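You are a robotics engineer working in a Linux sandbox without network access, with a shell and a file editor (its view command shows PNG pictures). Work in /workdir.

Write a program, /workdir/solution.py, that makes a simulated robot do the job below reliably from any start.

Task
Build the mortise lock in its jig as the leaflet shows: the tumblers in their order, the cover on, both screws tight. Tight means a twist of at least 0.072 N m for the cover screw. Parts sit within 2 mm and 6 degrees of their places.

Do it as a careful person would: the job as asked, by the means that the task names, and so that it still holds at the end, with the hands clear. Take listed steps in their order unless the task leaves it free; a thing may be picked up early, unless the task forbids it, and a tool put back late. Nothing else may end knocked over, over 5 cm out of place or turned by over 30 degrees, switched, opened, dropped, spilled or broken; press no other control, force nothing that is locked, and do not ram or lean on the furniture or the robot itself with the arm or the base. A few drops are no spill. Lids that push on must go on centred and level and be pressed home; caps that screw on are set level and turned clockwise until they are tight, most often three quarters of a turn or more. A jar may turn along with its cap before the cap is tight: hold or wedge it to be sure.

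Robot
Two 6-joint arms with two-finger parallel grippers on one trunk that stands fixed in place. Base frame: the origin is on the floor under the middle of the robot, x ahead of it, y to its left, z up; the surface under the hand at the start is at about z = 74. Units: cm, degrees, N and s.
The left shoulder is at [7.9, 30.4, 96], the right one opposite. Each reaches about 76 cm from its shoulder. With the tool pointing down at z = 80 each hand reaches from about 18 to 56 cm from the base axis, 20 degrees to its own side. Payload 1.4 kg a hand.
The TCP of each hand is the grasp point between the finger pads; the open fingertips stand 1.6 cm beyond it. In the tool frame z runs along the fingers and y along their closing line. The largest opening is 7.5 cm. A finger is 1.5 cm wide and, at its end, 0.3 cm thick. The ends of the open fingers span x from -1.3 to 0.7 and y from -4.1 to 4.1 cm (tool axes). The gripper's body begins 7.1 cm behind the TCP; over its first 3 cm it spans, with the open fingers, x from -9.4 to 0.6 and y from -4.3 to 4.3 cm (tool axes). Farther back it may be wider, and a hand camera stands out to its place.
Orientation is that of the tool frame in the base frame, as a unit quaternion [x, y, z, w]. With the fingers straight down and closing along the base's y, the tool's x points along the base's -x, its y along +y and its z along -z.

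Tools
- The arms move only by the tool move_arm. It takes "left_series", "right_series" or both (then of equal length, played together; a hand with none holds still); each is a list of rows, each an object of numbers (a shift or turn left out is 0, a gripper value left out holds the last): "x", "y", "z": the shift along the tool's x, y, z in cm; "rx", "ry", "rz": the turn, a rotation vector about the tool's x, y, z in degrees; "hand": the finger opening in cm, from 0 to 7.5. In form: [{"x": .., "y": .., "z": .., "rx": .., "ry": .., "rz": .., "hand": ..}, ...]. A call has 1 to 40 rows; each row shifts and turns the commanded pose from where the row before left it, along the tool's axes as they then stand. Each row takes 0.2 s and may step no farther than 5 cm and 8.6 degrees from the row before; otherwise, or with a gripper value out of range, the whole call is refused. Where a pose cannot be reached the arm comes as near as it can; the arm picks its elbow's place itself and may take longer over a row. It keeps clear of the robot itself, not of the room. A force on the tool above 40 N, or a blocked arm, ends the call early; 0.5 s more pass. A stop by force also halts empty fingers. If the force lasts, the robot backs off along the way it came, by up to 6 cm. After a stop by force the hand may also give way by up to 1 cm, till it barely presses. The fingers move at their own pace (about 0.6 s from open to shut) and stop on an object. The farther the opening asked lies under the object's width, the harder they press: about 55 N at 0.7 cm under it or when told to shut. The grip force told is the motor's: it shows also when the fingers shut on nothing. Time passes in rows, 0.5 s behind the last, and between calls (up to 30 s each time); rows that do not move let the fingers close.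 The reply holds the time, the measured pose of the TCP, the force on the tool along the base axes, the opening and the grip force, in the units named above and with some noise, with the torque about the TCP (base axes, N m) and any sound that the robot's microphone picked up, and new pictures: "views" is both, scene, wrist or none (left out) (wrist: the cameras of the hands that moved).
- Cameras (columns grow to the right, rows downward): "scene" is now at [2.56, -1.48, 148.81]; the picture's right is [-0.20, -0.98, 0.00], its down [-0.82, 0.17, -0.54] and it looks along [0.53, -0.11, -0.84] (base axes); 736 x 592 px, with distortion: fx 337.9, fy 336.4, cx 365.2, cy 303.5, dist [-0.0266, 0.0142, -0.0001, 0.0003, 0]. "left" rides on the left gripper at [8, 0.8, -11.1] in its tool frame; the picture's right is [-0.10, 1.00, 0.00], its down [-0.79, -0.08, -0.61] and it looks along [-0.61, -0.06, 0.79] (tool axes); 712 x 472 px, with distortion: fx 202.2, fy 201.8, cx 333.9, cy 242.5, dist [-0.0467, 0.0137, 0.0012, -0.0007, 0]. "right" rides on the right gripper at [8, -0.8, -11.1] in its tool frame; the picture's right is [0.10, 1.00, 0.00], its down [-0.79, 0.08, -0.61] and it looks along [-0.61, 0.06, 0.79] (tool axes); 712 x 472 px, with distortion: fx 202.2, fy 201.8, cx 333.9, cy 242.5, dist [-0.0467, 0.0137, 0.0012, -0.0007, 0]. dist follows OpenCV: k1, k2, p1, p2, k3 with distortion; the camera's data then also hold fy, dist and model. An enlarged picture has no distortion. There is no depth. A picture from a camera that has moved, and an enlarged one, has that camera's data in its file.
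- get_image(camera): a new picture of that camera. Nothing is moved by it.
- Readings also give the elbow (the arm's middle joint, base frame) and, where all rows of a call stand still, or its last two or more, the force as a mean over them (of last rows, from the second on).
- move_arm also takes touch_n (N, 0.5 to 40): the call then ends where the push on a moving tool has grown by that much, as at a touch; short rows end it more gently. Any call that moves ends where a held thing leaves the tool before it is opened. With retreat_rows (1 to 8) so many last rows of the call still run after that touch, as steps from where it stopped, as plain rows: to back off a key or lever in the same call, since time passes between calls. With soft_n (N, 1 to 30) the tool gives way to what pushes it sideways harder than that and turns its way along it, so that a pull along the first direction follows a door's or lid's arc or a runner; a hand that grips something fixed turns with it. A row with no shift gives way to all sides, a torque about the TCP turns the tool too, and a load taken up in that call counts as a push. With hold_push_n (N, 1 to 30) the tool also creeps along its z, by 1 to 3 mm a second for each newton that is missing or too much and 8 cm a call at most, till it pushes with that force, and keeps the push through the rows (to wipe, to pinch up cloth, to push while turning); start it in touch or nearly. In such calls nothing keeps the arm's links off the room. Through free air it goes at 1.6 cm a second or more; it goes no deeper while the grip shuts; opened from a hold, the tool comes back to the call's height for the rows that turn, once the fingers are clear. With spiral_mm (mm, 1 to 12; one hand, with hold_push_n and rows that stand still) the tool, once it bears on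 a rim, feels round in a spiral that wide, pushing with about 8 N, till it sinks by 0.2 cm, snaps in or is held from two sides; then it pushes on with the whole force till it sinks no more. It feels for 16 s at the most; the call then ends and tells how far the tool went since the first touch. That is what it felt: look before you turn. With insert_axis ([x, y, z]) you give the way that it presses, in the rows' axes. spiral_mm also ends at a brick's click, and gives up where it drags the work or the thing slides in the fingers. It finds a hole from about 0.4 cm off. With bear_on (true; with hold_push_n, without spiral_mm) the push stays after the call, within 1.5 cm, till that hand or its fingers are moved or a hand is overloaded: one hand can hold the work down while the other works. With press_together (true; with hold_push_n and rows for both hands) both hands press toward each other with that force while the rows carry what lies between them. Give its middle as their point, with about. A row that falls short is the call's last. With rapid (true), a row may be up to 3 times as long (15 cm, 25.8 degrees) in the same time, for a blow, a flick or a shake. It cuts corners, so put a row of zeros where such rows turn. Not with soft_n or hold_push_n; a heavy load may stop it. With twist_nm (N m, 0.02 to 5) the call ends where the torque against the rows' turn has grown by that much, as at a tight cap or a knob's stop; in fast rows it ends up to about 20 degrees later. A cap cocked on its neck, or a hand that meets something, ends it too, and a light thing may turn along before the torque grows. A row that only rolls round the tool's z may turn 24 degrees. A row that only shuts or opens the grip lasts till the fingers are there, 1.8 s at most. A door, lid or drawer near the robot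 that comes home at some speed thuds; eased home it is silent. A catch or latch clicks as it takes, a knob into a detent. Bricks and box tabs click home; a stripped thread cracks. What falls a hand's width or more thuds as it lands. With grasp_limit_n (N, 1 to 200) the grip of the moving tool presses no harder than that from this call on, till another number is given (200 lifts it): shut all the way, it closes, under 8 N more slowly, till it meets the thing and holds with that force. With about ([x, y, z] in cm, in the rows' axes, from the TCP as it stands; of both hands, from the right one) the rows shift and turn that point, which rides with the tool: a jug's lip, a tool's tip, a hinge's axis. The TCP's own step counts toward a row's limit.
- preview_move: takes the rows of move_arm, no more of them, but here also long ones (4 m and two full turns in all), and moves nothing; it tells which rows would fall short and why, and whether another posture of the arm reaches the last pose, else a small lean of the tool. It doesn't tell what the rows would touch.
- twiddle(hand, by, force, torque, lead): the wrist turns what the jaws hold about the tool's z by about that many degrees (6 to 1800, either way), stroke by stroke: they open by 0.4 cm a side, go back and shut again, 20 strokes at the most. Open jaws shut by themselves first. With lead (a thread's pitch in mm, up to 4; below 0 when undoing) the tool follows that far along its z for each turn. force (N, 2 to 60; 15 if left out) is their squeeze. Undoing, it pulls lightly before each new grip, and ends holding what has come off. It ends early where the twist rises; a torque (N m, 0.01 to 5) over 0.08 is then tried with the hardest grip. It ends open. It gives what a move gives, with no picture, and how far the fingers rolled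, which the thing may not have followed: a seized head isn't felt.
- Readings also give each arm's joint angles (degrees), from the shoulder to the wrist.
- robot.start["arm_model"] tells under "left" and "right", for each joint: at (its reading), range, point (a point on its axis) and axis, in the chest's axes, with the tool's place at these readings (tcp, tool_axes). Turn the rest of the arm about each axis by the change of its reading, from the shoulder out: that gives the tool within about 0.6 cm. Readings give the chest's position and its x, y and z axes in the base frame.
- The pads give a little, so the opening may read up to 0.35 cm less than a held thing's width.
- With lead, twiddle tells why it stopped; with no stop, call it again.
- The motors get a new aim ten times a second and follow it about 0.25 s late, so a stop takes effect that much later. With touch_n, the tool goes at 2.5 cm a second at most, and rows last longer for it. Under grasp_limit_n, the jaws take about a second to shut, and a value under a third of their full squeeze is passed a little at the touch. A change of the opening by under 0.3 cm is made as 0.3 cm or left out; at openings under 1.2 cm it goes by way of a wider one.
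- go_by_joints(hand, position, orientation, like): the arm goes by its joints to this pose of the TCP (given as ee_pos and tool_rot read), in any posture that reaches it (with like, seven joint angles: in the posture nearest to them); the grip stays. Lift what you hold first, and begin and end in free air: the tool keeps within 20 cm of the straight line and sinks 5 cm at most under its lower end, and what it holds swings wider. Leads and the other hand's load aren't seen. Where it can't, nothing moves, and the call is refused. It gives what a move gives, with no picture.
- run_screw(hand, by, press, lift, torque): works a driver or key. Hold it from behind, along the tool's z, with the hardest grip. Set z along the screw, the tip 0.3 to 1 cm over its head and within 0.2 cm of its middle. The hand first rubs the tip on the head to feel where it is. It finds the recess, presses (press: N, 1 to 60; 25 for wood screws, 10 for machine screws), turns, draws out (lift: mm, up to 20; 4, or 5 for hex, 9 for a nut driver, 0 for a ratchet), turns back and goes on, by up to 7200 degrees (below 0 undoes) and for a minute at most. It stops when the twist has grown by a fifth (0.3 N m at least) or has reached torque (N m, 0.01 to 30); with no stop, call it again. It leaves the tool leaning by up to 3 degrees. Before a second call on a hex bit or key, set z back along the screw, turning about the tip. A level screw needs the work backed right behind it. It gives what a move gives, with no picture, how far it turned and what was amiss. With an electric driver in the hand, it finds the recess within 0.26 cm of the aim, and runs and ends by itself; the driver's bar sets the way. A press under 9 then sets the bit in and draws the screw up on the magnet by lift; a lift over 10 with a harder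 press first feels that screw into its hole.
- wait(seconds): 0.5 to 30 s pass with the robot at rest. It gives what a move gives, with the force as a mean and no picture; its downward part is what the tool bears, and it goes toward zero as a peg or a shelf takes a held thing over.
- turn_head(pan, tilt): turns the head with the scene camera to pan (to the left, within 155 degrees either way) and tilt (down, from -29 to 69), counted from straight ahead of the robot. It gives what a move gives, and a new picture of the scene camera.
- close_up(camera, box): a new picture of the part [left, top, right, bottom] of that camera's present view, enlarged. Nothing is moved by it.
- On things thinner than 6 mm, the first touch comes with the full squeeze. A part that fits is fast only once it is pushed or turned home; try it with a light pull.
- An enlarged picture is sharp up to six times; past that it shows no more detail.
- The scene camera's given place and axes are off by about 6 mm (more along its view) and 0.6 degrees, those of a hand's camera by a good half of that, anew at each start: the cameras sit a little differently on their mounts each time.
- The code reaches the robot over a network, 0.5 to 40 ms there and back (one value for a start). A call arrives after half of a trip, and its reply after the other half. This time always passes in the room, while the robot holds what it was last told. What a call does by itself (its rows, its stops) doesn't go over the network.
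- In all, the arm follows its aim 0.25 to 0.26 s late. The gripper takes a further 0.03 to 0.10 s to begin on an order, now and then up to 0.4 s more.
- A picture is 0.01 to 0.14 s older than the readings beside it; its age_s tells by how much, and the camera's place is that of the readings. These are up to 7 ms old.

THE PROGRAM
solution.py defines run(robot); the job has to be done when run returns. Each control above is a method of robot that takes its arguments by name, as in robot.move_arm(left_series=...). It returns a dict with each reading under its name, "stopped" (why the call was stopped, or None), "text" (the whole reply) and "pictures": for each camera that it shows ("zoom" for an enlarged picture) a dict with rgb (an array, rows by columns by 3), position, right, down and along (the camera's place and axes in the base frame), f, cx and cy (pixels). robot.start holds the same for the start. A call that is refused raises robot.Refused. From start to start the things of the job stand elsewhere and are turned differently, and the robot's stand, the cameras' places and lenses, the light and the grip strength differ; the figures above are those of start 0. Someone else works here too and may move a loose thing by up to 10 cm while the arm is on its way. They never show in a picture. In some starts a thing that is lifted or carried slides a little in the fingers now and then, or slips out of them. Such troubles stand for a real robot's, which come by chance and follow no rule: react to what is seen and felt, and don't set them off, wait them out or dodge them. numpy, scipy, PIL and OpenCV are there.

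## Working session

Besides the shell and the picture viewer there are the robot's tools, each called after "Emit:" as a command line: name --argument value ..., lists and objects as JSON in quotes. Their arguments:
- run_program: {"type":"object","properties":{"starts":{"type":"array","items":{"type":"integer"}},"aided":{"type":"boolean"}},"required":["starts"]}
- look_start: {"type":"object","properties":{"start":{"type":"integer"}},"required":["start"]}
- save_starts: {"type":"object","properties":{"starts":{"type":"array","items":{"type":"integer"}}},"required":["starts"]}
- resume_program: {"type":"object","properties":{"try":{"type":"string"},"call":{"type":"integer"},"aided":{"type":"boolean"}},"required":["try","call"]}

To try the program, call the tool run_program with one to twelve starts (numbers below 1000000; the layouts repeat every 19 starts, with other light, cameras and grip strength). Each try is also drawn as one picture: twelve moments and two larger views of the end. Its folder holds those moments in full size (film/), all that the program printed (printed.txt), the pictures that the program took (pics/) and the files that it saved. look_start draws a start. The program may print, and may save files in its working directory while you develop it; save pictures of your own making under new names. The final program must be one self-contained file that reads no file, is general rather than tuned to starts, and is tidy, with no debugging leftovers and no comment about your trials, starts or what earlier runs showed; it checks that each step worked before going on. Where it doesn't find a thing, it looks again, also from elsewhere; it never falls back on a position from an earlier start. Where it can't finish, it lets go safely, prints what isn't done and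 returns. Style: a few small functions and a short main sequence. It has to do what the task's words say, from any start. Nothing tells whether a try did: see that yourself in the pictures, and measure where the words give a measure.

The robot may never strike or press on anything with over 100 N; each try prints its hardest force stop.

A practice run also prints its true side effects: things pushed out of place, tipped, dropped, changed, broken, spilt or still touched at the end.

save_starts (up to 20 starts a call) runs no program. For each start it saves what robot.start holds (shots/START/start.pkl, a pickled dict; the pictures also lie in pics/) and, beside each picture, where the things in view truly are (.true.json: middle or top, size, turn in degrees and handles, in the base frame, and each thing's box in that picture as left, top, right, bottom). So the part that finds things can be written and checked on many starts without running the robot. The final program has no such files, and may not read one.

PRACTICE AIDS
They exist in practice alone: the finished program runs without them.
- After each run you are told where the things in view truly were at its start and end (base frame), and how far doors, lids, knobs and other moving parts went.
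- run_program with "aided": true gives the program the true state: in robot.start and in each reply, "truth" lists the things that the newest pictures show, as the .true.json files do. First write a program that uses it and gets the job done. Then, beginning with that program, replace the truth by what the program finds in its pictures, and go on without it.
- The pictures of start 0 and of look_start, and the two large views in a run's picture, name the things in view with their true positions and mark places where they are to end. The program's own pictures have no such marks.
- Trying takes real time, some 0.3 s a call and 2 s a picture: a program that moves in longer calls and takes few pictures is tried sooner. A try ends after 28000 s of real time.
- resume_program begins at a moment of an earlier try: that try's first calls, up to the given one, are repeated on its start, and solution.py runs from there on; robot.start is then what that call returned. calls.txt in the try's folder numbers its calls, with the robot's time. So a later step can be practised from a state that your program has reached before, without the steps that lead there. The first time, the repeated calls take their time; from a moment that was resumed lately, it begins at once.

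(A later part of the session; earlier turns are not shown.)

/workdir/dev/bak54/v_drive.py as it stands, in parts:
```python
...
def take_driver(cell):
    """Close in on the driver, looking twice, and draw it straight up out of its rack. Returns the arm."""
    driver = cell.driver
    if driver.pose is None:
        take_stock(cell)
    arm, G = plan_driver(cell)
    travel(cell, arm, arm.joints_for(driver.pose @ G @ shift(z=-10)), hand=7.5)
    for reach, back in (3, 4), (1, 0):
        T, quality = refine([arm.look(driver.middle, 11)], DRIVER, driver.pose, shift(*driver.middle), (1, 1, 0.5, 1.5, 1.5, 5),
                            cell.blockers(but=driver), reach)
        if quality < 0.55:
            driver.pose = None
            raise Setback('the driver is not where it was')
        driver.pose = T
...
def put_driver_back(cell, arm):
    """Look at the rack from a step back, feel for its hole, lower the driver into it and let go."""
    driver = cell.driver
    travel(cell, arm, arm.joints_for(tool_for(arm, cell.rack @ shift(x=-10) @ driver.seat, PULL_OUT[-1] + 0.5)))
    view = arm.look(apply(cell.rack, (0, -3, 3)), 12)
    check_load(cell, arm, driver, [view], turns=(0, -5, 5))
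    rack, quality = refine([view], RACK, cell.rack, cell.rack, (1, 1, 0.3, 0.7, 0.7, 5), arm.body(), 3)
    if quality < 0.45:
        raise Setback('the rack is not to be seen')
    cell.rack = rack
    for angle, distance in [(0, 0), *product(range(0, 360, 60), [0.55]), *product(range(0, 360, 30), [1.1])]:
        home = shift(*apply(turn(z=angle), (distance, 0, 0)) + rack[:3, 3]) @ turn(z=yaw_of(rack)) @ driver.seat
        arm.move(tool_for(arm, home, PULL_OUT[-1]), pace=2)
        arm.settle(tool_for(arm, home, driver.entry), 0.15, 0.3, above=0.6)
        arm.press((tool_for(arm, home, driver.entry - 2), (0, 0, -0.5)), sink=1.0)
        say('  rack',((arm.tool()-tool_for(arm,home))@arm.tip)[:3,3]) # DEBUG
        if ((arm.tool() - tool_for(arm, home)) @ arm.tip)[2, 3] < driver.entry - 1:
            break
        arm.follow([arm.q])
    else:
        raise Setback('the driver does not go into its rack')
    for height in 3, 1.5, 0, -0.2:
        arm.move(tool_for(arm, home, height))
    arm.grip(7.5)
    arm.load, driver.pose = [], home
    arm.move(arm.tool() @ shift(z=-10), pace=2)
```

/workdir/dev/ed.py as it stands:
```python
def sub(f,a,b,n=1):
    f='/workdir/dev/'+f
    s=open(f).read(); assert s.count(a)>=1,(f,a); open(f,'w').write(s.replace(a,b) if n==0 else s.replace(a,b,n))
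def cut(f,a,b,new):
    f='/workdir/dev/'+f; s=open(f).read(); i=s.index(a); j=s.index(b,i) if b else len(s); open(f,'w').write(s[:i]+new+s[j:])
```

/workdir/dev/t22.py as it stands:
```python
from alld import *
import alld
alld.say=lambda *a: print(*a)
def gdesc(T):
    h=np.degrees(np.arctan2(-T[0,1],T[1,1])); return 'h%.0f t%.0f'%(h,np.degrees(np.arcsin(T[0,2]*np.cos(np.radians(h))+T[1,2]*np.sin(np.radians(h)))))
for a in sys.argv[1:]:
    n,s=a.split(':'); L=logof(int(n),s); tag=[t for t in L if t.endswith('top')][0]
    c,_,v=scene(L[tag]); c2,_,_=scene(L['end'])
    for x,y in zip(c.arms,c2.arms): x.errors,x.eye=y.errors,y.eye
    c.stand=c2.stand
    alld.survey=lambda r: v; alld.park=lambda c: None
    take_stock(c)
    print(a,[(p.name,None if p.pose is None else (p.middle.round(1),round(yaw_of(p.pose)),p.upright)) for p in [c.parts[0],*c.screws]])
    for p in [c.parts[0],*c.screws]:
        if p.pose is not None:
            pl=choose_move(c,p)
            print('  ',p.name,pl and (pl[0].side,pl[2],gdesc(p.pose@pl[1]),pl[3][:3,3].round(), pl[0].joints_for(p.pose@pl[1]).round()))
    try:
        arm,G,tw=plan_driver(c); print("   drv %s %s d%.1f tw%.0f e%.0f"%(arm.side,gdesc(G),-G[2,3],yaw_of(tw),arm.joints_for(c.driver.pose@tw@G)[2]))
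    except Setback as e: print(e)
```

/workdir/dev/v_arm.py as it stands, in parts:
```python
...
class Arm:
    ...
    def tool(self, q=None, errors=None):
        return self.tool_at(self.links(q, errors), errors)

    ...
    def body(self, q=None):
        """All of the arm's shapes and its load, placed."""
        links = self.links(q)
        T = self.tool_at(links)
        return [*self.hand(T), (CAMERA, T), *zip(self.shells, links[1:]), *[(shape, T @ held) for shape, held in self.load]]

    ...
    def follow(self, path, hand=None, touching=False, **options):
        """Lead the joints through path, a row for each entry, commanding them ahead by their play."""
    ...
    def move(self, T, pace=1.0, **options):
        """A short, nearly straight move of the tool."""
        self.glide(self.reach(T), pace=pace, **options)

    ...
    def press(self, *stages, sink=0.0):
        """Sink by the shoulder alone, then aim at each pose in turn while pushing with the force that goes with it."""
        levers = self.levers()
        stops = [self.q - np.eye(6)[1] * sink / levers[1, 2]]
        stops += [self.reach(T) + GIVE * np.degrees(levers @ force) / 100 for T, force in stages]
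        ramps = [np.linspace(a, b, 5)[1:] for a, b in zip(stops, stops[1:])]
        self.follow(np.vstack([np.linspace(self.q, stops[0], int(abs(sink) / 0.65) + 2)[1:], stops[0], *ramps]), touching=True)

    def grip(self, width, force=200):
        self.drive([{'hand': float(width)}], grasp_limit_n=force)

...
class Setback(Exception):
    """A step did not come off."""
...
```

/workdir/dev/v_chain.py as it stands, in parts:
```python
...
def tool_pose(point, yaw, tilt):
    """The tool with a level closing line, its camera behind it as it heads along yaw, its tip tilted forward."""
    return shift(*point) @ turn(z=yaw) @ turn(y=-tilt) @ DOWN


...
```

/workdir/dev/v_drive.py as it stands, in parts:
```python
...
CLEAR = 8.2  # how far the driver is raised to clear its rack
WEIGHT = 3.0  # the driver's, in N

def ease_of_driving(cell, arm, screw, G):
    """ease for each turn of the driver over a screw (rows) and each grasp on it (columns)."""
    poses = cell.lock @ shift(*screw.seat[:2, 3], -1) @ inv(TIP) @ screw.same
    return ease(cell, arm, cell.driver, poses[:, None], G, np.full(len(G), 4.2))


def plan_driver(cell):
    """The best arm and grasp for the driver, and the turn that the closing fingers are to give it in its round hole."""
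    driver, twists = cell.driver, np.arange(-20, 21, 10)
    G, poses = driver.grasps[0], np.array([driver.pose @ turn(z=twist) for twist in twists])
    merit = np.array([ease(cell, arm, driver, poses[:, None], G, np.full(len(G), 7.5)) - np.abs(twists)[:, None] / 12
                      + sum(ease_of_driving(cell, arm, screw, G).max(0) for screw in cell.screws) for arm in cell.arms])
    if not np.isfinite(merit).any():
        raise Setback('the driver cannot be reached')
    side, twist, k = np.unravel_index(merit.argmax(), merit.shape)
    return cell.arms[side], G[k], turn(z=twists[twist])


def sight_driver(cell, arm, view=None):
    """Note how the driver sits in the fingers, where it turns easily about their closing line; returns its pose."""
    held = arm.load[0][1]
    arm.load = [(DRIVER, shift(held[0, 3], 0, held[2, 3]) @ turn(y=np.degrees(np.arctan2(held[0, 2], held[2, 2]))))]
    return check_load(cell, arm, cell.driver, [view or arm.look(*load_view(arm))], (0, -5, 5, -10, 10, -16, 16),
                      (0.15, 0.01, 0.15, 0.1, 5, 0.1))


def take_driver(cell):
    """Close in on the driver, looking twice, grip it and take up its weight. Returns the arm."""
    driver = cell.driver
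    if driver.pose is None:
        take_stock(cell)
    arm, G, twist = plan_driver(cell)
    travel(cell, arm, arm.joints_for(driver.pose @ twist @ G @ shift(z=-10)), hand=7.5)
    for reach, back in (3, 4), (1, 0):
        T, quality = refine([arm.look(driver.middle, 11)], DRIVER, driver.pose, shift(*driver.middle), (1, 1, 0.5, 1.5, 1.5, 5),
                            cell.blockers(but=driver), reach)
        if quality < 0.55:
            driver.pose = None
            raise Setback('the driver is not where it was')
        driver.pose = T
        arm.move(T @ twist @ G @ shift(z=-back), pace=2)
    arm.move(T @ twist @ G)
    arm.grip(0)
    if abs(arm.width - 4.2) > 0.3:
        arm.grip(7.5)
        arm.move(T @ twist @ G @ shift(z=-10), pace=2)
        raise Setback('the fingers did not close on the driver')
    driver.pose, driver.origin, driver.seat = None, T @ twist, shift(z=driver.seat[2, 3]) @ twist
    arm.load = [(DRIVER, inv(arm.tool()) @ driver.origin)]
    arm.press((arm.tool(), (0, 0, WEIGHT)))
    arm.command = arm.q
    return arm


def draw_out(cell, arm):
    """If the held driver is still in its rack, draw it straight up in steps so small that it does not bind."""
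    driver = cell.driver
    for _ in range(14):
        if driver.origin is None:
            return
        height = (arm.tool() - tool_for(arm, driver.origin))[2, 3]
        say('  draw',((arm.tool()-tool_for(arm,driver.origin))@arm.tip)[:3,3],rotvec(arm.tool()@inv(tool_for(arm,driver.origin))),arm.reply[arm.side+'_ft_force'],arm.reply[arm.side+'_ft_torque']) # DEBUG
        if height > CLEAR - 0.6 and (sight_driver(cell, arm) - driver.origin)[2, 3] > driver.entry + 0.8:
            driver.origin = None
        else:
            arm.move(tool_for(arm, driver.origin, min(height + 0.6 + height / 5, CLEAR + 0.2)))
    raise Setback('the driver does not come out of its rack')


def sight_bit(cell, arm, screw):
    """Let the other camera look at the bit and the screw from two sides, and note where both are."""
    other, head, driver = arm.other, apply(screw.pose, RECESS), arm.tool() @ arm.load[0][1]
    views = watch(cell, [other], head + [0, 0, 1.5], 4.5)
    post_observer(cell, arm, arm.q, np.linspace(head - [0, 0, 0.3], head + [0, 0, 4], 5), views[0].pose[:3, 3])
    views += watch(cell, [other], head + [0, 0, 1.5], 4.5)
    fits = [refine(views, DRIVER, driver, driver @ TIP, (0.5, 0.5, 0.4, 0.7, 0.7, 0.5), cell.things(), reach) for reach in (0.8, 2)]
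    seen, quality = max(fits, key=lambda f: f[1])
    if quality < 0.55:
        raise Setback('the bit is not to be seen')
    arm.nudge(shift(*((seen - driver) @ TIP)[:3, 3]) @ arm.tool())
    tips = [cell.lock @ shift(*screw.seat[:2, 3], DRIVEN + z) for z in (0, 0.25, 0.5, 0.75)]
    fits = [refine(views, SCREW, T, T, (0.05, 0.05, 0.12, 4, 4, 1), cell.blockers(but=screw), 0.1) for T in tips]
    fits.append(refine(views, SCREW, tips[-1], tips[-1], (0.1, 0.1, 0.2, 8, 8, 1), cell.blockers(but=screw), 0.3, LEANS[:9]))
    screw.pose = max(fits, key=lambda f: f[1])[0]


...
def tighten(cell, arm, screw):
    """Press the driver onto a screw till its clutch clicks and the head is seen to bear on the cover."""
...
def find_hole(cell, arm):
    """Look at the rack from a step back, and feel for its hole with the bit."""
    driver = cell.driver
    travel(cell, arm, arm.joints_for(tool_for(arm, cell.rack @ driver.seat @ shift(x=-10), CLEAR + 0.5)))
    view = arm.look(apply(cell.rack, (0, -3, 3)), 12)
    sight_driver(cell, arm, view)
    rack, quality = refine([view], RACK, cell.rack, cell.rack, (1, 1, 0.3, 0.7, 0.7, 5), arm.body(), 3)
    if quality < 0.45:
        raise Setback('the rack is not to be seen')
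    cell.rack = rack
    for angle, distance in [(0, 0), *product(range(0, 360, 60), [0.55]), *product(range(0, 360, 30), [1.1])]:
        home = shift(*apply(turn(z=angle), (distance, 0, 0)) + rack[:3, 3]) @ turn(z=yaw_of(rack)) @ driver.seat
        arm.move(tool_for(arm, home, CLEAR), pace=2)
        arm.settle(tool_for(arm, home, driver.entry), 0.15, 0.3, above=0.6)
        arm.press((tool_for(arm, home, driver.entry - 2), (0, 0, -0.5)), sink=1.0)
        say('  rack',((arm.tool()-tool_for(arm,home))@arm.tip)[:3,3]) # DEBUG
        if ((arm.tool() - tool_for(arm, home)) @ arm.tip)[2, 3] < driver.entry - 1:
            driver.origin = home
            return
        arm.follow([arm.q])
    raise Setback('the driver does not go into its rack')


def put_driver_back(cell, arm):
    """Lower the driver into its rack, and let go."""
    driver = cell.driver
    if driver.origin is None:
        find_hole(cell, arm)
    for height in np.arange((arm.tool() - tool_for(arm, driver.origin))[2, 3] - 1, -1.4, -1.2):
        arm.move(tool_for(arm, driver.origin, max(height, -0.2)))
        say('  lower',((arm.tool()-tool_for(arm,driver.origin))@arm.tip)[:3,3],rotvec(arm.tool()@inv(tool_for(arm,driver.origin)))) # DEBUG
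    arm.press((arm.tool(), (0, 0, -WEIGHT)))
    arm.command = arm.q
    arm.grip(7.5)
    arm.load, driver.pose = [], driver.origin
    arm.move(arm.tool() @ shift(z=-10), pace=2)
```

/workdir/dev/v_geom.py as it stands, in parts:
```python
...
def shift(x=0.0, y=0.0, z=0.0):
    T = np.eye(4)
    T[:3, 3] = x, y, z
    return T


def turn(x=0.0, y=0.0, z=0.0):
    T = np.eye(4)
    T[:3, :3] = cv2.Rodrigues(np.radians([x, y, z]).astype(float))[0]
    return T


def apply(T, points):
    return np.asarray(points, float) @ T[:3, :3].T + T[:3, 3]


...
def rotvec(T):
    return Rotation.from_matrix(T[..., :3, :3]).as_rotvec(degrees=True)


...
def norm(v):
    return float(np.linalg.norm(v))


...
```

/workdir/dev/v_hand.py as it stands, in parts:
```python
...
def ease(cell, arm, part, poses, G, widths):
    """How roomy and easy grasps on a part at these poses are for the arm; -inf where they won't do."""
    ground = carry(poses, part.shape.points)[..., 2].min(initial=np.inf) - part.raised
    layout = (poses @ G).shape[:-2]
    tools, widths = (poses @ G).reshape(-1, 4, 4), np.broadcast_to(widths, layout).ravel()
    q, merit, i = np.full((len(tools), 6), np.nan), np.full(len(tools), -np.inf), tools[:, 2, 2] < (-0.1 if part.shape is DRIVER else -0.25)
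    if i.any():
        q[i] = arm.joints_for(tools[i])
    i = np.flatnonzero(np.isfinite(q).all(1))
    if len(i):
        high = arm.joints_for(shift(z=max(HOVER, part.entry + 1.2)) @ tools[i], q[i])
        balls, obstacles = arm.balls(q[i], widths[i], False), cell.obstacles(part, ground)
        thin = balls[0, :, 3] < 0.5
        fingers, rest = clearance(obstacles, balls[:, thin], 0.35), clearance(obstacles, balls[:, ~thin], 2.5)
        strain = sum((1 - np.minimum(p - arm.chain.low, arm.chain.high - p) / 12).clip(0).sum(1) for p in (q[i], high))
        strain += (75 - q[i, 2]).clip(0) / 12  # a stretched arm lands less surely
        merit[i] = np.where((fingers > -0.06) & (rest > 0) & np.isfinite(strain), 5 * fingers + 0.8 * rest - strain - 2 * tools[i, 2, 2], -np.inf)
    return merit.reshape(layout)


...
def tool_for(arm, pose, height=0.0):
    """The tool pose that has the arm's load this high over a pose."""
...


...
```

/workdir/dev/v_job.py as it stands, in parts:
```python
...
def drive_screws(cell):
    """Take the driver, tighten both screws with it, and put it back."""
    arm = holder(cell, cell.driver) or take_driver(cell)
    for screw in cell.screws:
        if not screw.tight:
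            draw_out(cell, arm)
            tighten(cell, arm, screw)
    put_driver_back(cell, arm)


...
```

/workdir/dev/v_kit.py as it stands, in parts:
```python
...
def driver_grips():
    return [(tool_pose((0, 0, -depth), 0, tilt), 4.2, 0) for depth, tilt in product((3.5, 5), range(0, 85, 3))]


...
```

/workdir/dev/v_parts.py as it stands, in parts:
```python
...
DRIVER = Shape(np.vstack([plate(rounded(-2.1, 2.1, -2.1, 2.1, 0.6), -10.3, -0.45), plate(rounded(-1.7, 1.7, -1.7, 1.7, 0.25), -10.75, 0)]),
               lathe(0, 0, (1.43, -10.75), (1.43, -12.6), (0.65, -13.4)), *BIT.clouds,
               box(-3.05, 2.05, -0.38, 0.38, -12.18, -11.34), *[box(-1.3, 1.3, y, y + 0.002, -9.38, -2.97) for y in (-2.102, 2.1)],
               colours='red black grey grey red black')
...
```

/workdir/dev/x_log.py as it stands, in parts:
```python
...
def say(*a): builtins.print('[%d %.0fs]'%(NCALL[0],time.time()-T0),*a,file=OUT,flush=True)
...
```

```bash
cd /workdir/dev; cat > /tmp/e1.py <<'E'
from ed import *
cut('v_drive.py',"def plan_driver(","def sight_driver(",'''def plan_driver(cell):
    """The best arm and grasp for the driver."""
    driver = cell.driver
    G, widths, _ = driver.grasps
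    merit = np.array([ease(cell, arm, driver, driver.pose, G, widths + driver.opening)
                      + sum(ease_of_driving(cell, arm, screw, G).max(0) for screw in cell.screws) for arm in cell.arms])
    if not np.isfinite(merit).any():
        raise Setback('the driver cannot be reached')
    side, k = np.unravel_index(merit.argmax(), merit.shape)
    return cell.arms[side], G[k]


''')
sub('v_drive.py',"arm, G, twist = plan_driver","arm, G = plan_driver")
sub('v_drive.py'," @ twist @ G"," @ G",0)
sub('v_drive.py',"grip it and take up its weight. Returns","and grip it. Returns")
sub('v_drive.py',"""    driver.pose, driver.origin, driver.seat = None, T @ twist, shift(z=driver.seat[2, 3]) @ twist
    arm.load = [(DRIVER, inv(arm.tool()) @ driver.origin)]
    arm.press((arm.tool(), (0, 0, WEIGHT)))
    arm.command = arm.q
""","""    arm.load, driver.pose, driver.origin = [(DRIVER, inv(arm.tool()) @ T)], None, T
""")
cut('v_drive.py',"def draw_out(","def sight_bit(",'''def draw_out(cell, arm):
    """Draw the held driver straight up out of its rack. It binds there unless the wrist is braced for the pull."""
    driver, last = cell.driver, -np.inf
    arm.bear(WEIGHT)
    for _ in range(16):
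        height = (arm.tool() - tool_for(arm, driver.origin))[2, 3]
        say('  draw',((arm.tool()-tool_for(arm,driver.origin))@arm.tip)[:3,3],rotvec(arm.tool()@inv(tool_for(arm,driver.origin))),arm.reply[arm.side+'_ft_force'],arm.reply[arm.side+'_ft_torque']) # DEBUG
        if height > CLEAR - 0.6 and (sight_driver(cell, arm) - driver.origin)[2, 3] > driver.entry + 0.8:
            driver.origin = None
            return
        if height < min(last + 0.3, driver.entry):
            arm.move(arm.tool() @ turn(y=-2))
        arm.move(tool_for(arm, driver.origin, min(height + 0.8 + height / 5, CLEAR + 0.2)))
        last = height
    raise Setback('the driver does not come out of its rack')


''')
sub('v_drive.py',"WEIGHT = 3.0  # the driver's, in N","WEIGHT = 5.2  # a little over the driver's, in N")
sub('v_drive.py',"""    arm.press((arm.tool(), (0, 0, -WEIGHT)))
    arm.command = arm.q
""","""    arm.bear(-WEIGHT / 2)
""")
sub('v_drive.py',"""        arm.press((tool_for(arm, home, driver.entry - 2), (0, 0, -0.5)), sink=1.0)
        say('  rack',((arm.tool()-tool_for(arm,home))@arm.tip)[:3,3]) # DEBUG
        if ((arm.tool() - tool_for(arm, home)) @ arm.tip)[2, 3] < driver.entry - 1:
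            driver.origin = home
            return
        arm.follow([arm.q])
""","""        for depth, sink in (2, 1.0), (3, 0):
            arm.press((tool_for(arm, home, driver.entry - depth), (0, 0, -0.5)), sink=sink)
            miss = ((arm.tool() - tool_for(arm, home, driver.entry)) @ arm.tip)[:3, 3]
            say('  rack',miss) # DEBUG
            if miss[2] < -1.2:
                driver.origin = home
                return
            if norm(miss[:2]) > 0.7:
                break
        arm.follow([arm.q])
""")
sub('v_drive.py',"(1, 1, 0.3, 0.7, 0.7, 5), arm.body(), 3)","(1, 1, 0.1, 0.5, 0.5, 5), arm.body(), 3)")
sub('v_drive.py',"cell.rack @ driver.seat @ shift(x=-10)","cell.rack @ shift(x=-10) @ driver.seat")
sub('v_arm.py',"""    def grip(self, width, force=200):""","""    def bear(self, weight):
        \"\"\"Have the joints carry that much more weight at the tip from now on.\"\"\"
        self.press((self.tool(), (0, 0, weight)))
        self.command = self.q

    def grip(self, width, force=200):""")
sub('v_job.py',"""    for screw in cell.screws:
        if not screw.tight:
            draw_out(cell, arm)
            tighten(cell, arm, screw)
""","""    loose = [screw for screw in cell.screws if not screw.tight]
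    if loose and cell.driver.origin is not None:
        draw_out(cell, arm)
    for screw in loose:
        tighten(cell, arm, screw)
""")
sub('v_kit.py',"product((3.5, 5), range(0, 85, 3))]","product((3.5, 5), range(0, 91, 3))]")
sub('v_hand.py',"(-0.1 if part.shape is DRIVER else -0.25)","(0.1 if part.shape is DRIVER else -0.25)")
sub('t7.py','arm,G,tw=plan_driver(c)','arm,G=plan_driver(c); tw=np.eye(4)')
sub('t22.py','arm,G,tw=plan_driver(c)','arm,G=plan_driver(c); tw=np.eye(4)')
E
PYTHONPATH=$PYTHONPATH:. python3 /tmp/e1.py; python3 - <<'E'
from alld import *
T=tool_pose((0,0,0),0,60); print((T@turn(y=-2))[:3,2],T[:3,2], apply(T@turn(y=-2)@inv(T),(0,0,-15)))
E
```

```text
[ 0.883  0.    -0.469] [ 0.866  0.    -0.5  ] [  0.523   0.    -14.991]
```

Emit:
run_program --starts '[105,116,118,119,126,127,128,129]'

```text
start 105: the program ran to its end; ended at 2469 s after 1407 calls; force stops 0; side effects: none; picture: runs/056_start105/film.png
truly, at the start (base frame, cm): latch bolt middle [50.2, 38.4, 75.0], turned 105.0 degrees; bolt spring middle [50.3, 22.9, 75.1], turned -99.0 degrees; spindle follower middle [38.2, 9.2, 75.1], turned 25.0 degrees; return rocker middle [37.1, 26.7, 75.2], turned -166.0 degrees; throw cam middle [63.9, 26.9, 74.7], turned -13.0 degrees; clutch motor middle [56.1, 19.0, 75.0], turned 118.0 degrees; deadbolt middle [37.2, -47.8, 75.1], turned -99.0 degrees; brass tumbler middle [44.4, -34.5, 75.4], turned -103.0 degrees; black tumbler middle [43.1, -39.9, 75.4], turned -103.0 degrees; steel tumbler middle [45.7, -29.2, 75.4], turned -103.0 degrees; bolt switch middle [32.8, -41.1, 74.7], turned 174.0 degrees; mortise cover middle [40.5, -10.3, 76.0], turned -73.0 degrees; cover screw middle [58.3, -38.1,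 74.7], turned 2.0 degrees; cover screw middle [47.1, -44.1, 74.8], turned -51.0 degrees; cover plate rest middle [42.3, -3.2, 74.7], turned -97.0 degrees; bolt parts board middle [48.3, -37.0, 74.8], turned -103.0 degrees
truly, at the end (base frame, cm): latch bolt middle [51.6, 0.8, 75.8], turned -86.0 degrees; bolt spring middle [58.5, 0.8, 75.6], turned 92.0 degrees; spindle follower middle [56.6, -2.2, 75.9], turned -89.0 degrees; return rocker middle [58.9, -5.1, 75.8], turned -89.0 degrees; throw cam middle [53.2, -6.6, 75.8], turned -90.0 degrees; clutch motor middle [52.8, -2.8, 75.7], turned -90.0 degrees; deadbolt middle [54.0, -9.7, 75.8], turned -90.0 degrees; brass tumbler middle [56.6, -8.0, 75.5], turned -83.0 degrees; black tumbler middle [43.1, -39.9, 75.4], turned -103.0 degrees; steel tumbler middle [45.7, -29.2, 75.4], turned -103.0 degrees; bolt switch middle [54.3, -12.6, 75.8], turned -90.0 degrees; mortise cover middle [40.5, -10.3, 76.0], turned -73.0 degrees; cover screw middle [58.3, -38.1, 74.7], turned 3.0 degrees; cover screw middle [47.1, -44.1, 74.8], turned -51.0 degrees
truly, parts that move: way bar (green end pushed in: it drives in; red: o slides from -5 (shut) to 5 (open) mm: 5 at the start, 5 to 5 on the way, 5 at the end
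Setback: the right arm was stopped: stopped in row 4 (right hand): the held thing left the tool; the commanded pose is now the measured one
The switch has slipped out.
Setback: the switch does not go in
Setback: the switch does not go in
Setback: the switch does not go in
Setback: the switch does not go in
Setback: the left arm cannot reach there
Setback: the left arm cannot reach there
Setback: the follower cannot be reached
Setback: the follower cannot be reached
Setback: the follower cannot be made out
Setback: the follower cannot be reached
Setback: the fingers did not close on the follower
Setback: the follower cannot be reached
Setback: the brass tumbler is not in the fingers
Setback: the right arm was stopped: stopped in row 11 (right hand): the held thing left the tool; the commanded pose is now the measured one
Setback: the brass tumbler is not where it was
Setback: the brass tumbler cannot be reached
Setback: the brass tumbler cannot be reached
Setback: the brass tumbler cannot be reached
Setback: the brass tumbler cannot be reached
Setback: the brass tumbler cannot be reached
Setback: the brass tumbler cannot be reached
Giving up: the brass tumbler cannot be reached
Not done: fit the brass tumbler, fit the black tumbler, fit the steel tumbler, fit the cover, fit the left screw, fit the right screw, tighten the left screw, tighten the right screw

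start 116: the program ran to its end; ended at 1618 s after 842 calls; force stops 0; side effects: none; picture: runs/056_start116/film.png
truly, at the start (base frame, cm): latch bolt middle [60.7, 17.6, 75.2], turned 1.0 degrees; bolt spring middle [55.0, 22.2, 75.1], turned -83.0 degrees; spindle follower middle [44.4, 5.0, 75.1], turned 41.0 degrees; return rocker middle [53.9, 30.4, 75.2], turned -171.0 degrees; throw cam middle [34.2, 26.2, 74.7], turned -21.0 degrees; clutch motor middle [35.6, 19.4, 74.7], turned 64.0 degrees; deadbolt middle [56.3, -27.8, 75.2], turned 42.0 degrees; brass tumbler middle [45.8, -33.5, 75.4], turned -86.0 degrees; black tumbler middle [46.2, -39.0, 75.4], turned -86.0 degrees; steel tumbler middle [45.4, -28.0, 75.4], turned -86.0 degrees; bolt switch middle [36.5, -42.3, 74.7], turned 22.0 degrees; mortise cover middle [39.0, -9.9, 76.2], turned 99.0 degrees; cover plate rest middle [39.1, -8.6, 74.7], turned -88.0 degrees; latch parts board middle [50.3, 24.0, 74.5], turned -83.0 degrees; mortise case middle [55.3, -5.0, 76.0], turned -90.0 degrees; bolt parts board middle [50.2, -34.7, 74.8], turned -86.0 degrees
truly, at the end (base frame, cm): latch bolt middle [53.0, 0.8, 75.8], turned -90.0 degrees; spindle follower middle [56.4, -2.2, 75.9], turned -89.0 degrees; throw cam middle [53.0, -6.5, 75.8], turned -90.0 degrees; clutch motor middle [52.8, -2.9, 75.7], turned -89.0 degrees; deadbolt middle [54.0, -9.6, 75.8], turned -89.0 degrees; brass tumbler middle [55.8, -9.7, 75.5], turned -89.0 degrees; black tumbler middle [55.8, -9.7, 75.8], turned -89.0 degrees; steel tumbler middle [55.9, -9.7, 76.1], turned -89.0 degrees; bolt switch middle [54.3, -12.5, 75.7], turned -91.0 degrees; mortise cover middle [55.5,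 -5.1, 77.4], turned -90.0 degrees
truly, parts that move: way bar (green end pushed in: it drives in; red: o slides from -5 (shut) to 5 (open) mm: 5 at the start, 5 to 5 on the way, 5 at the end; electric cross screwdriver shaft turns from 0 (shut) to 360 (open) degrees: 0 at the start, -4691.3 to 0 on the way, -4691.2 at the end
Setback: the spring cannot be reached
Setback: the right screw cannot be reached
Setback: the right screw cannot be reached
Setback: the right screw cannot be reached
Setback: the right screw is not where it was
Setback: the right screw cannot be reached
Setback: the right screw cannot be reached
Setback: the right screw is not where it was
Setback: the right screw is not where it was
The lock is built.

start 118: the program ran to its end; ended at 1335 s after 716 calls; force stops 0; side effects: none; picture: runs/056_start118/film.png
truly, at the start (base frame, cm): latch bolt middle [37.1, 40.4, 74.8], turned 39.0 degrees; bolt spring middle [48.0, 20.1, 75.1], turned -90.0 degrees; spindle follower middle [65.9, 6.4, 75.1], turned 168.0 degrees; return rocker middle [34.8, -17.8, 74.7], turned 54.0 degrees; throw cam middle [49.4, 23.6, 75.2], turned 164.0 degrees; clutch motor middle [40.6, -15.7, 74.7], turned 140.0 degrees; deadbolt middle [53.7, -31.3, 75.2], turned 1.0 degrees; brass tumbler middle [40.9, -34.2, 75.4], turned -89.0 degrees; black tumbler middle [41.0, -39.7, 75.4], turned -89.0 degrees; steel tumbler middle [40.8, -28.7, 75.4], turned -89.0 degrees; bolt switch middle [32.1, -32.0, 74.7], turned -131.0 degrees; mortise cover middle [35.3, 0.5, 76.2], turned -94.0 degrees; cover screw middle [38.2, -25.3, 74.9], turned -108.0 degrees; cover screw middle [28.4, -19.5, 74.3], turned -172.0 degrees; bolt parts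 board middle [45.3, -35.6, 74.8], turned -89.0 degrees; latch parts board middle [43.5, 22.5, 74.5], turned -90.0 degrees
truly, at the end (base frame, cm): latch bolt middle [48.1, 0.8, 76.5], turned -89.0 degrees; bolt spring middle [53.5, 0.7, 76.3], turned -90.0 degrees; return rocker middle [53.8, -5.1, 76.2], turned -90.0 degrees; clutch motor middle [47.6, -2.9, 76.3], turned -89.0 degrees; deadbolt middle [49.0, -9.6, 76.1], turned -89.0 degrees; brass tumbler middle [50.8, -9.6, 75.8], turned -89.0 degrees; black tumbler middle [50.8, -9.6, 76.1], turned -89.0 degrees; steel tumbler middle [50.8, -9.7, 76.4], turned -89.0 degrees; mortise cover middle [50.4, -5.1, 77.8], turned -89.0 degrees; cover screw middle [54.3, -12.8, 76.4], turned 50.0 degrees; cover screw middle [46.5, 2.8, 77.2], turned 30.0 degrees
truly, parts that move: way bar (green end pushed in: it drives in; red: o slides from -5 (shut) to 5 (open) mm: 5 at the start, 5 to 5 on the way, 5 at the end; electric cross screwdriver shaft turns from 0 (shut) to 360 (open) degrees: 0 at the start, -4626.5 to 0.1 on the way, -4626.5 at the end
Setback: the fingers did not close on the latch
Setback: the left arm was stopped: stopped in row 5 (left hand): the held thing left the tool; the commanded pose is now the measured one
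The cam has slipped out.
Setback: the right arm was stopped: stopped in row 6 (right hand): the held thing left the tool; the commanded pose is now the measured one
The cover has slipped out.
The lock is built.

start 119: the program ran to its end; ended at 1993 s after 1091 calls; force stops 0; side effects: none; picture: runs/056_start119/film.png
truly, at the start (base frame, cm): latch bolt middle [58.3, 9.7, 74.8], turned -19.0 degrees; bolt spring middle [48.0, 15.1, 75.1], turned -90.0 degrees; spindle follower middle [58.2, 31.0, 75.1], turned 50.0 degrees; return rocker middle [54.4, 20.6, 75.1], turned 155.0 degrees; throw cam middle [36.5, 9.1, 75.2], turned -71.0 degrees; clutch motor middle [31.4, 6.2, 74.7], turned -39.0 degrees; deadbolt middle [34.5, -43.3, 75.1], turned -4.0 degrees; brass tumbler middle [41.0, -37.0, 75.4], turned -91.0 degrees; black tumbler middle [40.9, -42.5, 75.4], turned -91.0 degrees; steel tumbler middle [41.1, -31.5, 75.4], turned -91.0 degrees; bolt switch middle [47.1, -57.5, 74.7], turned -104.0 degrees; mortise cover middle [36.9, -9.1, 76.2], turned 89.0 degrees; cover screw middle [35.0, -32.5, 74.6], turned 141.0 degrees; cover screw middle [60.6, -21.7, 74.3], turned -110.0 degrees; latch parts board middle [43.5, 17.5, 74.5], turned -90.0 degrees; bolt parts board middle [45.3, -38.6, 74.8], turned -91.0 degrees
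truly, at the end (base frame, cm): latch bolt middle [48.0, -4.2, 75.8], turned -90.0 degrees; bolt spring middle [53.4, -4.3, 75.7], turned -90.0 degrees; spindle follower middle [51.4, -7.2, 75.9], turned -90.0 degrees; throw cam middle [48.0, -11.5, 75.8], turned -91.0 degrees; clutch motor middle [47.7, -7.8, 75.7], turned -91.0 degrees; deadbolt middle [49.0, -14.6, 75.8], turned -90.0 degrees; brass tumbler middle [50.8, -14.6, 75.5], turned -91.0 degrees; steel tumbler middle [50.8, -14.7, 76.1], turned -89.0 degrees; mortise cover middle [50.5, -10.1, 77.4], turned -90.0 degrees; cover screw middle [46.7, -2.1, 76.4], turned 29.0 degrees
truly, parts that move: way bar (green end pushed in: it drives in; red: o slides from -5 (shut) to 5 (open) mm: 5 at the start, 5 to 5 on the way, 5 at the end; electric cross screwdriver shaft turns from 0 (shut) to 360 (open) degrees: 0 at the start, 0 to 0 on the way, 0 at the end
Setback: the cover does not go in
Setback: the cover does not go in
Setback: the cover does not go in
The lock is built.

start 126: the program ran to its end; ended at 2757 s after 1288 calls; force stops 0; side effects: none; picture: runs/056_start126/film.png
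truly, at the start (base frame, cm): latch bolt middle [32.8, 10.2, 75.1], turned -133.0 degrees; bolt spring middle [48.3, 16.0, 75.1], turned -91.0 degrees; spindle follower middle [65.8, -0.4, 75.1], turned -33.0 degrees; return rocker middle [50.3, 21.0, 75.2], turned -143.0 degrees; throw cam middle [60.4, 34.7, 74.7], turned 116.0 degrees; clutch motor middle [54.6, 26.1, 75.0], turned 100.0 degrees; deadbolt middle [50.4, -28.5, 75.2], turned 115.0 degrees; brass tumbler middle [38.7, -36.5, 75.4], turned -90.0 degrees; black tumbler middle [38.7, -42.0, 75.4], turned -90.0 degrees; steel tumbler middle [38.7, -31.0, 75.4], turned -90.0 degrees; bolt switch middle [29.3, -33.0, 74.7], turned -110.0 degrees; mortise cover middle [36.8, -17.7, 76.0], turned 98.0 degrees; cover screw middle [47.6, -36.3, 74.8], turned 93.0 degrees; cover screw middle [34.7, -52.1, 74.4], turned -148.0 degrees; bolt parts board middle [43.0, -38.0, 74.8], turned -90.0 degrees; cover plate rest middle [36.3, -9.5, 74.7], turned -81.0 degrees
truly, at the end (base frame, cm): latch bolt middle [48.1, -4.2, 75.8], turned -91.0 degrees; bolt spring middle [53.6, -4.2, 75.7], turned -90.0 degrees; spindle follower middle [51.4, -7.2, 75.9], turned -89.0 degrees; return rocker middle [53.9, -10.1, 75.8], turned -90.0 degrees; throw cam middle [48.1, -11.5, 75.8], turned -90.0 degrees; deadbolt middle [49.0, -14.6, 75.8], turned -91.0 degrees; steel tumbler middle [50.9, -14.6, 76.1], turned -91.0 degrees; mortise cover middle [50.5, -10.0, 77.4], turned -90.0 degrees; cover screw middle [46.7, -2.1, 76.4], turned 28.0 degrees; electric cross screwdriver middle [64.2, -35.1, 89.9], turned -100.0 degrees; way bar (green end pushed in: it drives in; red: o middle [63.6, -34.9, 84.9], slid to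 0.5 (shut -0.5, open 0.5); cross screwdriver middle [63.2, -43.2, 84.1], turned -96.0 degrees; electric cross screwdriver shaft middle [64.0, -34.9, 79.5], turned to -151996.0 degrees (shut 0.0, open 360.0); tool block middle [63.5, -39.1, 77.5], turned -96.0 degrees; bolt parts board middle [43.0, -38.0, 74.8], turned -90.0 degrees; mortise lock leaflet middle [80.4, -7.7, 87.3], turned -90.0 degrees
truly, parts that move: way bar (green end pushed in: it drives in; red: o slides from -5 (shut) to 5 (open) mm: 5 at the start, 5 to 5 on the way, 5 at the end; electric cross screwdriver shaft turns from 0 (shut) to 360 (open) degrees: 0 at the start, -151996 to 0 on the way, -151996 at the end
Setback: the left arm was stopped: stopped in row 9 (left hand): the held thing left the tool; the commanded pose is now the measured one
The spring has slipped out.
Setback: the fingers did not close on the spring
Setback: the spring cannot be reached
Setback: the fingers did not close on the spring
Setback: the spring cannot be reached
Setback: the right screw does not go in
Setback: the right screw does not get tight
Setback: the right screw does not get tight
Setback: the right screw does not get tight
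Setback: the right screw does not get tight
Setback: the right arm cannot reach there
Setback: the right arm cannot reach there
Setback: the right arm cannot reach there
Setback: the right arm cannot reach there
Setback: the right arm cannot reach there
Giving up: the right arm cannot reach there
Setback: the right arm cannot reach there
Setback: the right arm finds no free way
Setback: the right arm finds no free way
Setback: the right arm finds no free way
Setback: the right arm finds no free way
Setback: the right arm finds no free way
Setback: the right arm finds no free way
Setback: the right arm finds no free way
Setback: the right arm finds no free way
The hands are not clear: the right arm finds no free way
Not done: tighten the right screw

start 127: the program ran to its end; ended at 1501 s after 861 calls; force stops 0; side effects: none; picture: runs/056_start127/film.png
truly, at the start (base frame, cm): latch bolt middle [58.6, 17.1, 75.1], turned -104.0 degrees; bolt spring middle [50.3, 18.6, 75.1], turned -84.0 degrees; spindle follower middle [37.0, 19.5, 75.6], turned 150.0 degrees; return rocker middle [46.5, 30.4, 75.2], turned -129.0 degrees; throw cam middle [63.4, 29.0, 74.7], turned 19.0 degrees; clutch motor middle [46.4, 23.9, 75.2], turned -177.0 degrees; deadbolt middle [53.7, -34.9, 75.2], turned -117.0 degrees; brass tumbler middle [43.4, -37.1, 75.4], turned -95.0 degrees; black tumbler middle [42.9, -42.6, 75.4], turned -95.0 degrees; steel tumbler middle [43.9, -31.6, 75.4], turned -95.0 degrees; bolt switch middle [41.2, -58.0, 74.7], turned -94.0 degrees; mortise cover middle [39.8, -7.0, 76.2], turned -85.0 degrees; cover screw middle [41.8, -19.3, 74.3], turned -12.0 degrees; cover screw middle [48.6, -43.9, 74.9], turned 4.0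 degrees; bolt parts board middle [47.6, -39.0, 74.8], turned -95.0 degrees; latch parts board middle [45.6, 20.6, 74.5], turned -84.0 degrees
truly, at the end (base frame, cm): latch bolt middle [53.0, -4.2, 75.8], turned -89.0 degrees; bolt spring middle [58.5, -4.1, 75.7], turned 91.0 degrees; spindle follower middle [56.5, -7.2, 75.9], turned -89.0 degrees; return rocker middle [58.9, -10.0, 75.8], turned -90.0 degrees; clutch motor middle [52.8, -7.8, 75.7], turned -90.0 degrees; deadbolt middle [54.1, -14.6, 75.8], turned -90.0 degrees; brass tumbler middle [55.9, -14.6, 75.5], turned -89.0 degrees; steel tumbler middle [55.9, -14.6, 76.1], turned -90.0 degrees; mortise cover middle [55.5, -10.0, 77.4], turned -90.0 degrees; cover screw middle [59.3, -17.8, 76.8], turned 127.0 degrees; cover screw middle [51.7, -2.1, 76.8], turned 139.0 degrees
truly, parts that move: way bar (green end pushed in: it drives in; red: o slides from -5 (shut) to 5 (open) mm: 5 at the start, 5 to 5 on the way, 5 at the end; electric cross screwdriver shaft turns from 0 (shut) to 360 (open) degrees: 0 at the start, 0 to 0 on the way, 0 at the end
Setback: the fingers did not close on the spring
Setback: the fingers did not close on the spring
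Setback: the steel tumbler does not go in
Setback: the right arm was stopped: stopped in row 3 (right hand): the arm was blocked; the commanded pose is now the measured one
Setback: the right arm was stopped: stopped in row 6 (right hand): the arm was blocked; the commanded pose is now the measured one
Setback: the right arm was stopped: stopped in row 6 (right hand): the arm was blocked; the commanded pose is now the measured one
Setback: the right arm was stopped: stopped in row 6 (right hand): the arm was blocked; the commanded pose is now the measured one
Setback: the right arm was stopped: stopped in row 6 (right hand): the arm was blocked; the commanded pose is now the measured one
Setback: the right arm was stopped: stopped in row 6 (right hand): the arm was blocked; the commanded pose is now the measured one
Setback: the right arm was stopped: stopped in row 6 (right hand): the arm was blocked; the commanded pose is now the measured one
Setback: the right arm was stopped: stopped in row 6 (right hand): the arm was blocked; the commanded pose is now the measured one
Setback: the right arm was stopped: stopped in row 6 (right hand): the arm was blocked; the commanded pose is now the measured one
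Giving up: the right arm was stopped: stopped in row 6 (right hand): the arm was blocked; the commanded pose is now the measured one
Not done: tighten the left screw, tighten the right screw

start 128: the program ran to its end; ended at 1443 s after 782 calls; force stops 0; side effects: none; picture: runs/056_start128/film.png
truly, at the start (base frame, cm): latch bolt middle [49.6, 5.5, 75.2], turned -108.0 degrees; bolt spring middle [47.1, 14.6, 75.1], turned -91.0 degrees; spindle follower middle [50.6, 34.5, 75.1], turned -64.0 degrees; return rocker middle [40.5, 12.8, 75.2], turned 113.0 degrees; throw cam middle [41.5, 17.9, 75.3], turned -129.0 degrees; clutch motor middle [34.4, 2.6, 74.7], turned 52.0 degrees; deadbolt middle [38.6, -57.7, 74.8], turned 64.0 degrees; brass tumbler middle [40.3, -34.7, 75.4], turned -96.0 degrees; black tumbler middle [39.7, -40.1, 75.4], turned -96.0 degrees; steel tumbler middle [40.9, -29.2, 75.4], turned -96.0 degrees; bolt switch middle [51.5, -30.6, 75.2], turned -140.0 degrees; mortise cover middle [36.9, -10.1, 76.2], turned -89.0 degrees; cover screw middle [29.4, -19.4, 74.3], turned -74.0 degrees; cover screw middle [50.7, -37.2, 74.9], turned -165.0 degrees; bolt parts board middle [44.4, -36.6, 74.8], turned -96.0 degrees; electric cross screwdriver middle [61.7, -36.1, 89.9], turned -87.0 degrees
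truly, at the end (base frame, cm): latch bolt middle [48.3, -4.2, 75.8], turned -91.0 degrees; bolt spring middle [53.8, -4.1, 75.6], turned -91.0 degrees; spindle follower middle [51.6, -7.2, 75.9], turned -92.0 degrees; return rocker middle [53.9, -10.1, 75.8], turned -90.0 degrees; throw cam middle [48.1, -11.5, 75.8], turned -89.0 degrees; clutch motor middle [47.8, -7.8, 75.7], turned -89.0 degrees; deadbolt middle [49.0, -14.6, 75.8], turned -90.0 degrees; brass tumbler middle [50.9, -14.7, 75.5], turned -89.0 degrees; steel tumbler middle [50.9, -14.6, 76.1], turned -90.0 degrees; bolt switch middle [49.2, -17.4, 75.7], turned -90.0 degrees; mortise cover middle [50.5, -10.1, 77.4], turned -90.0 degrees; cover screw middle [46.7, -2.1, 76.4], turned 18.0 degrees; cover screw middle [54.3, -17.8, 76.4], turned 65.0 degrees
truly, parts that move: electric cross screwdriver shaft turns from 0 (shut) to 360 (open) degrees: 0 at the start, 0 to 0 on the way, 0 at the end; way bar (green end pushed in: it drives in; red: o slides from -5 (shut) to 5 (open) mm: 5 at the start, 5 to 5 on the way, 5 at the end
The lock is built.

start 129: the program ran to its end; ended at 1311 s after 758 calls; force stops 0; side effects: none; picture: runs/056_start129/film.png
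truly, at the start (base frame, cm): latch bolt middle [43.6, 29.9, 75.2], turned -49.0 degrees; bolt spring middle [53.0, 19.7, 75.1], turned -84.0 degrees; spindle follower middle [29.1, 27.2, 75.1], turned 75.0 degrees; return rocker middle [54.7, -2.9, 74.7], turned -16.0 degrees; throw cam middle [54.3, 14.7, 75.2], turned -143.0 degrees; clutch motor middle [56.7, 3.0, 74.7], turned 63.0 degrees; deadbolt middle [50.0, -33.7, 75.2], turned -177.0 degrees; brass tumbler middle [40.3, -37.9, 75.4], turned -87.0 degrees; black tumbler middle [40.6, -43.4, 75.4], turned -87.0 degrees; steel tumbler middle [40.1, -32.4, 75.4], turned -87.0 degrees; bolt switch middle [48.4, -41.0, 75.2], turned -85.0 degrees; mortise cover middle [33.0, -8.5, 76.2], turned -95.0 degrees; cover screw middle [38.3, -55.2, 74.3], turned 91.0 degrees; bolt parts board middle [44.7, -39.2, 74.8], turned -87.0 degrees; latch parts board middle [48.3, 21.7, 74.5], turned -84.0 degrees; cross screwdriver middle [63.6, -42.1, 84.1], turned -119.0 degrees
truly, at the end (base frame, cm): latch bolt middle [43.3, -4.2, 76.3], turned -91.0 degrees; spindle follower middle [46.5, -7.2, 76.2], turned -91.0 degrees; return rocker middle [48.8, -10.1, 76.0], turned -90.0 degrees; deadbolt middle [43.9, -14.6, 76.4], turned -91.0 degrees; brass tumbler middle [45.7, -14.6, 76.0], turned -90.0 degrees; black tumbler middle [45.7, -14.6, 76.3], turned -91.0 degrees; steel tumbler middle [45.8, -14.6, 76.6], turned -89.0 degrees; bolt switch middle [44.1, -17.4, 76.4], turned -90.0 degrees; mortise cover middle [45.6, -9.9, 77.8], turned -91.0 degrees
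truly, parts that move: way bar (green end pushed in: it drives in; red: o slides from -5 (shut) to 5 (open) mm: 5 at the start, 5 to 5 on the way, 5 at the end; electric cross screwdriver shaft turns from 0 (shut) to 360 (open) degrees: 0 at the start, -4696.6 to 0.1 on the way, -4696.6 at the end
Setback: the right arm was stopped: stopped in row 6 (right hand): the held thing left the tool; the commanded pose is now the measured one
The cover has slipped out.
Setback: the cover is not where it was
Setback: the right arm was stopped: stopped in row 3 (right hand): the arm was blocked; the commanded pose is now the measured one
Setback: the right arm was stopped: stopped in row 6 (right hand): the arm was blocked; the commanded pose is now the measured one
The lock is built.
```

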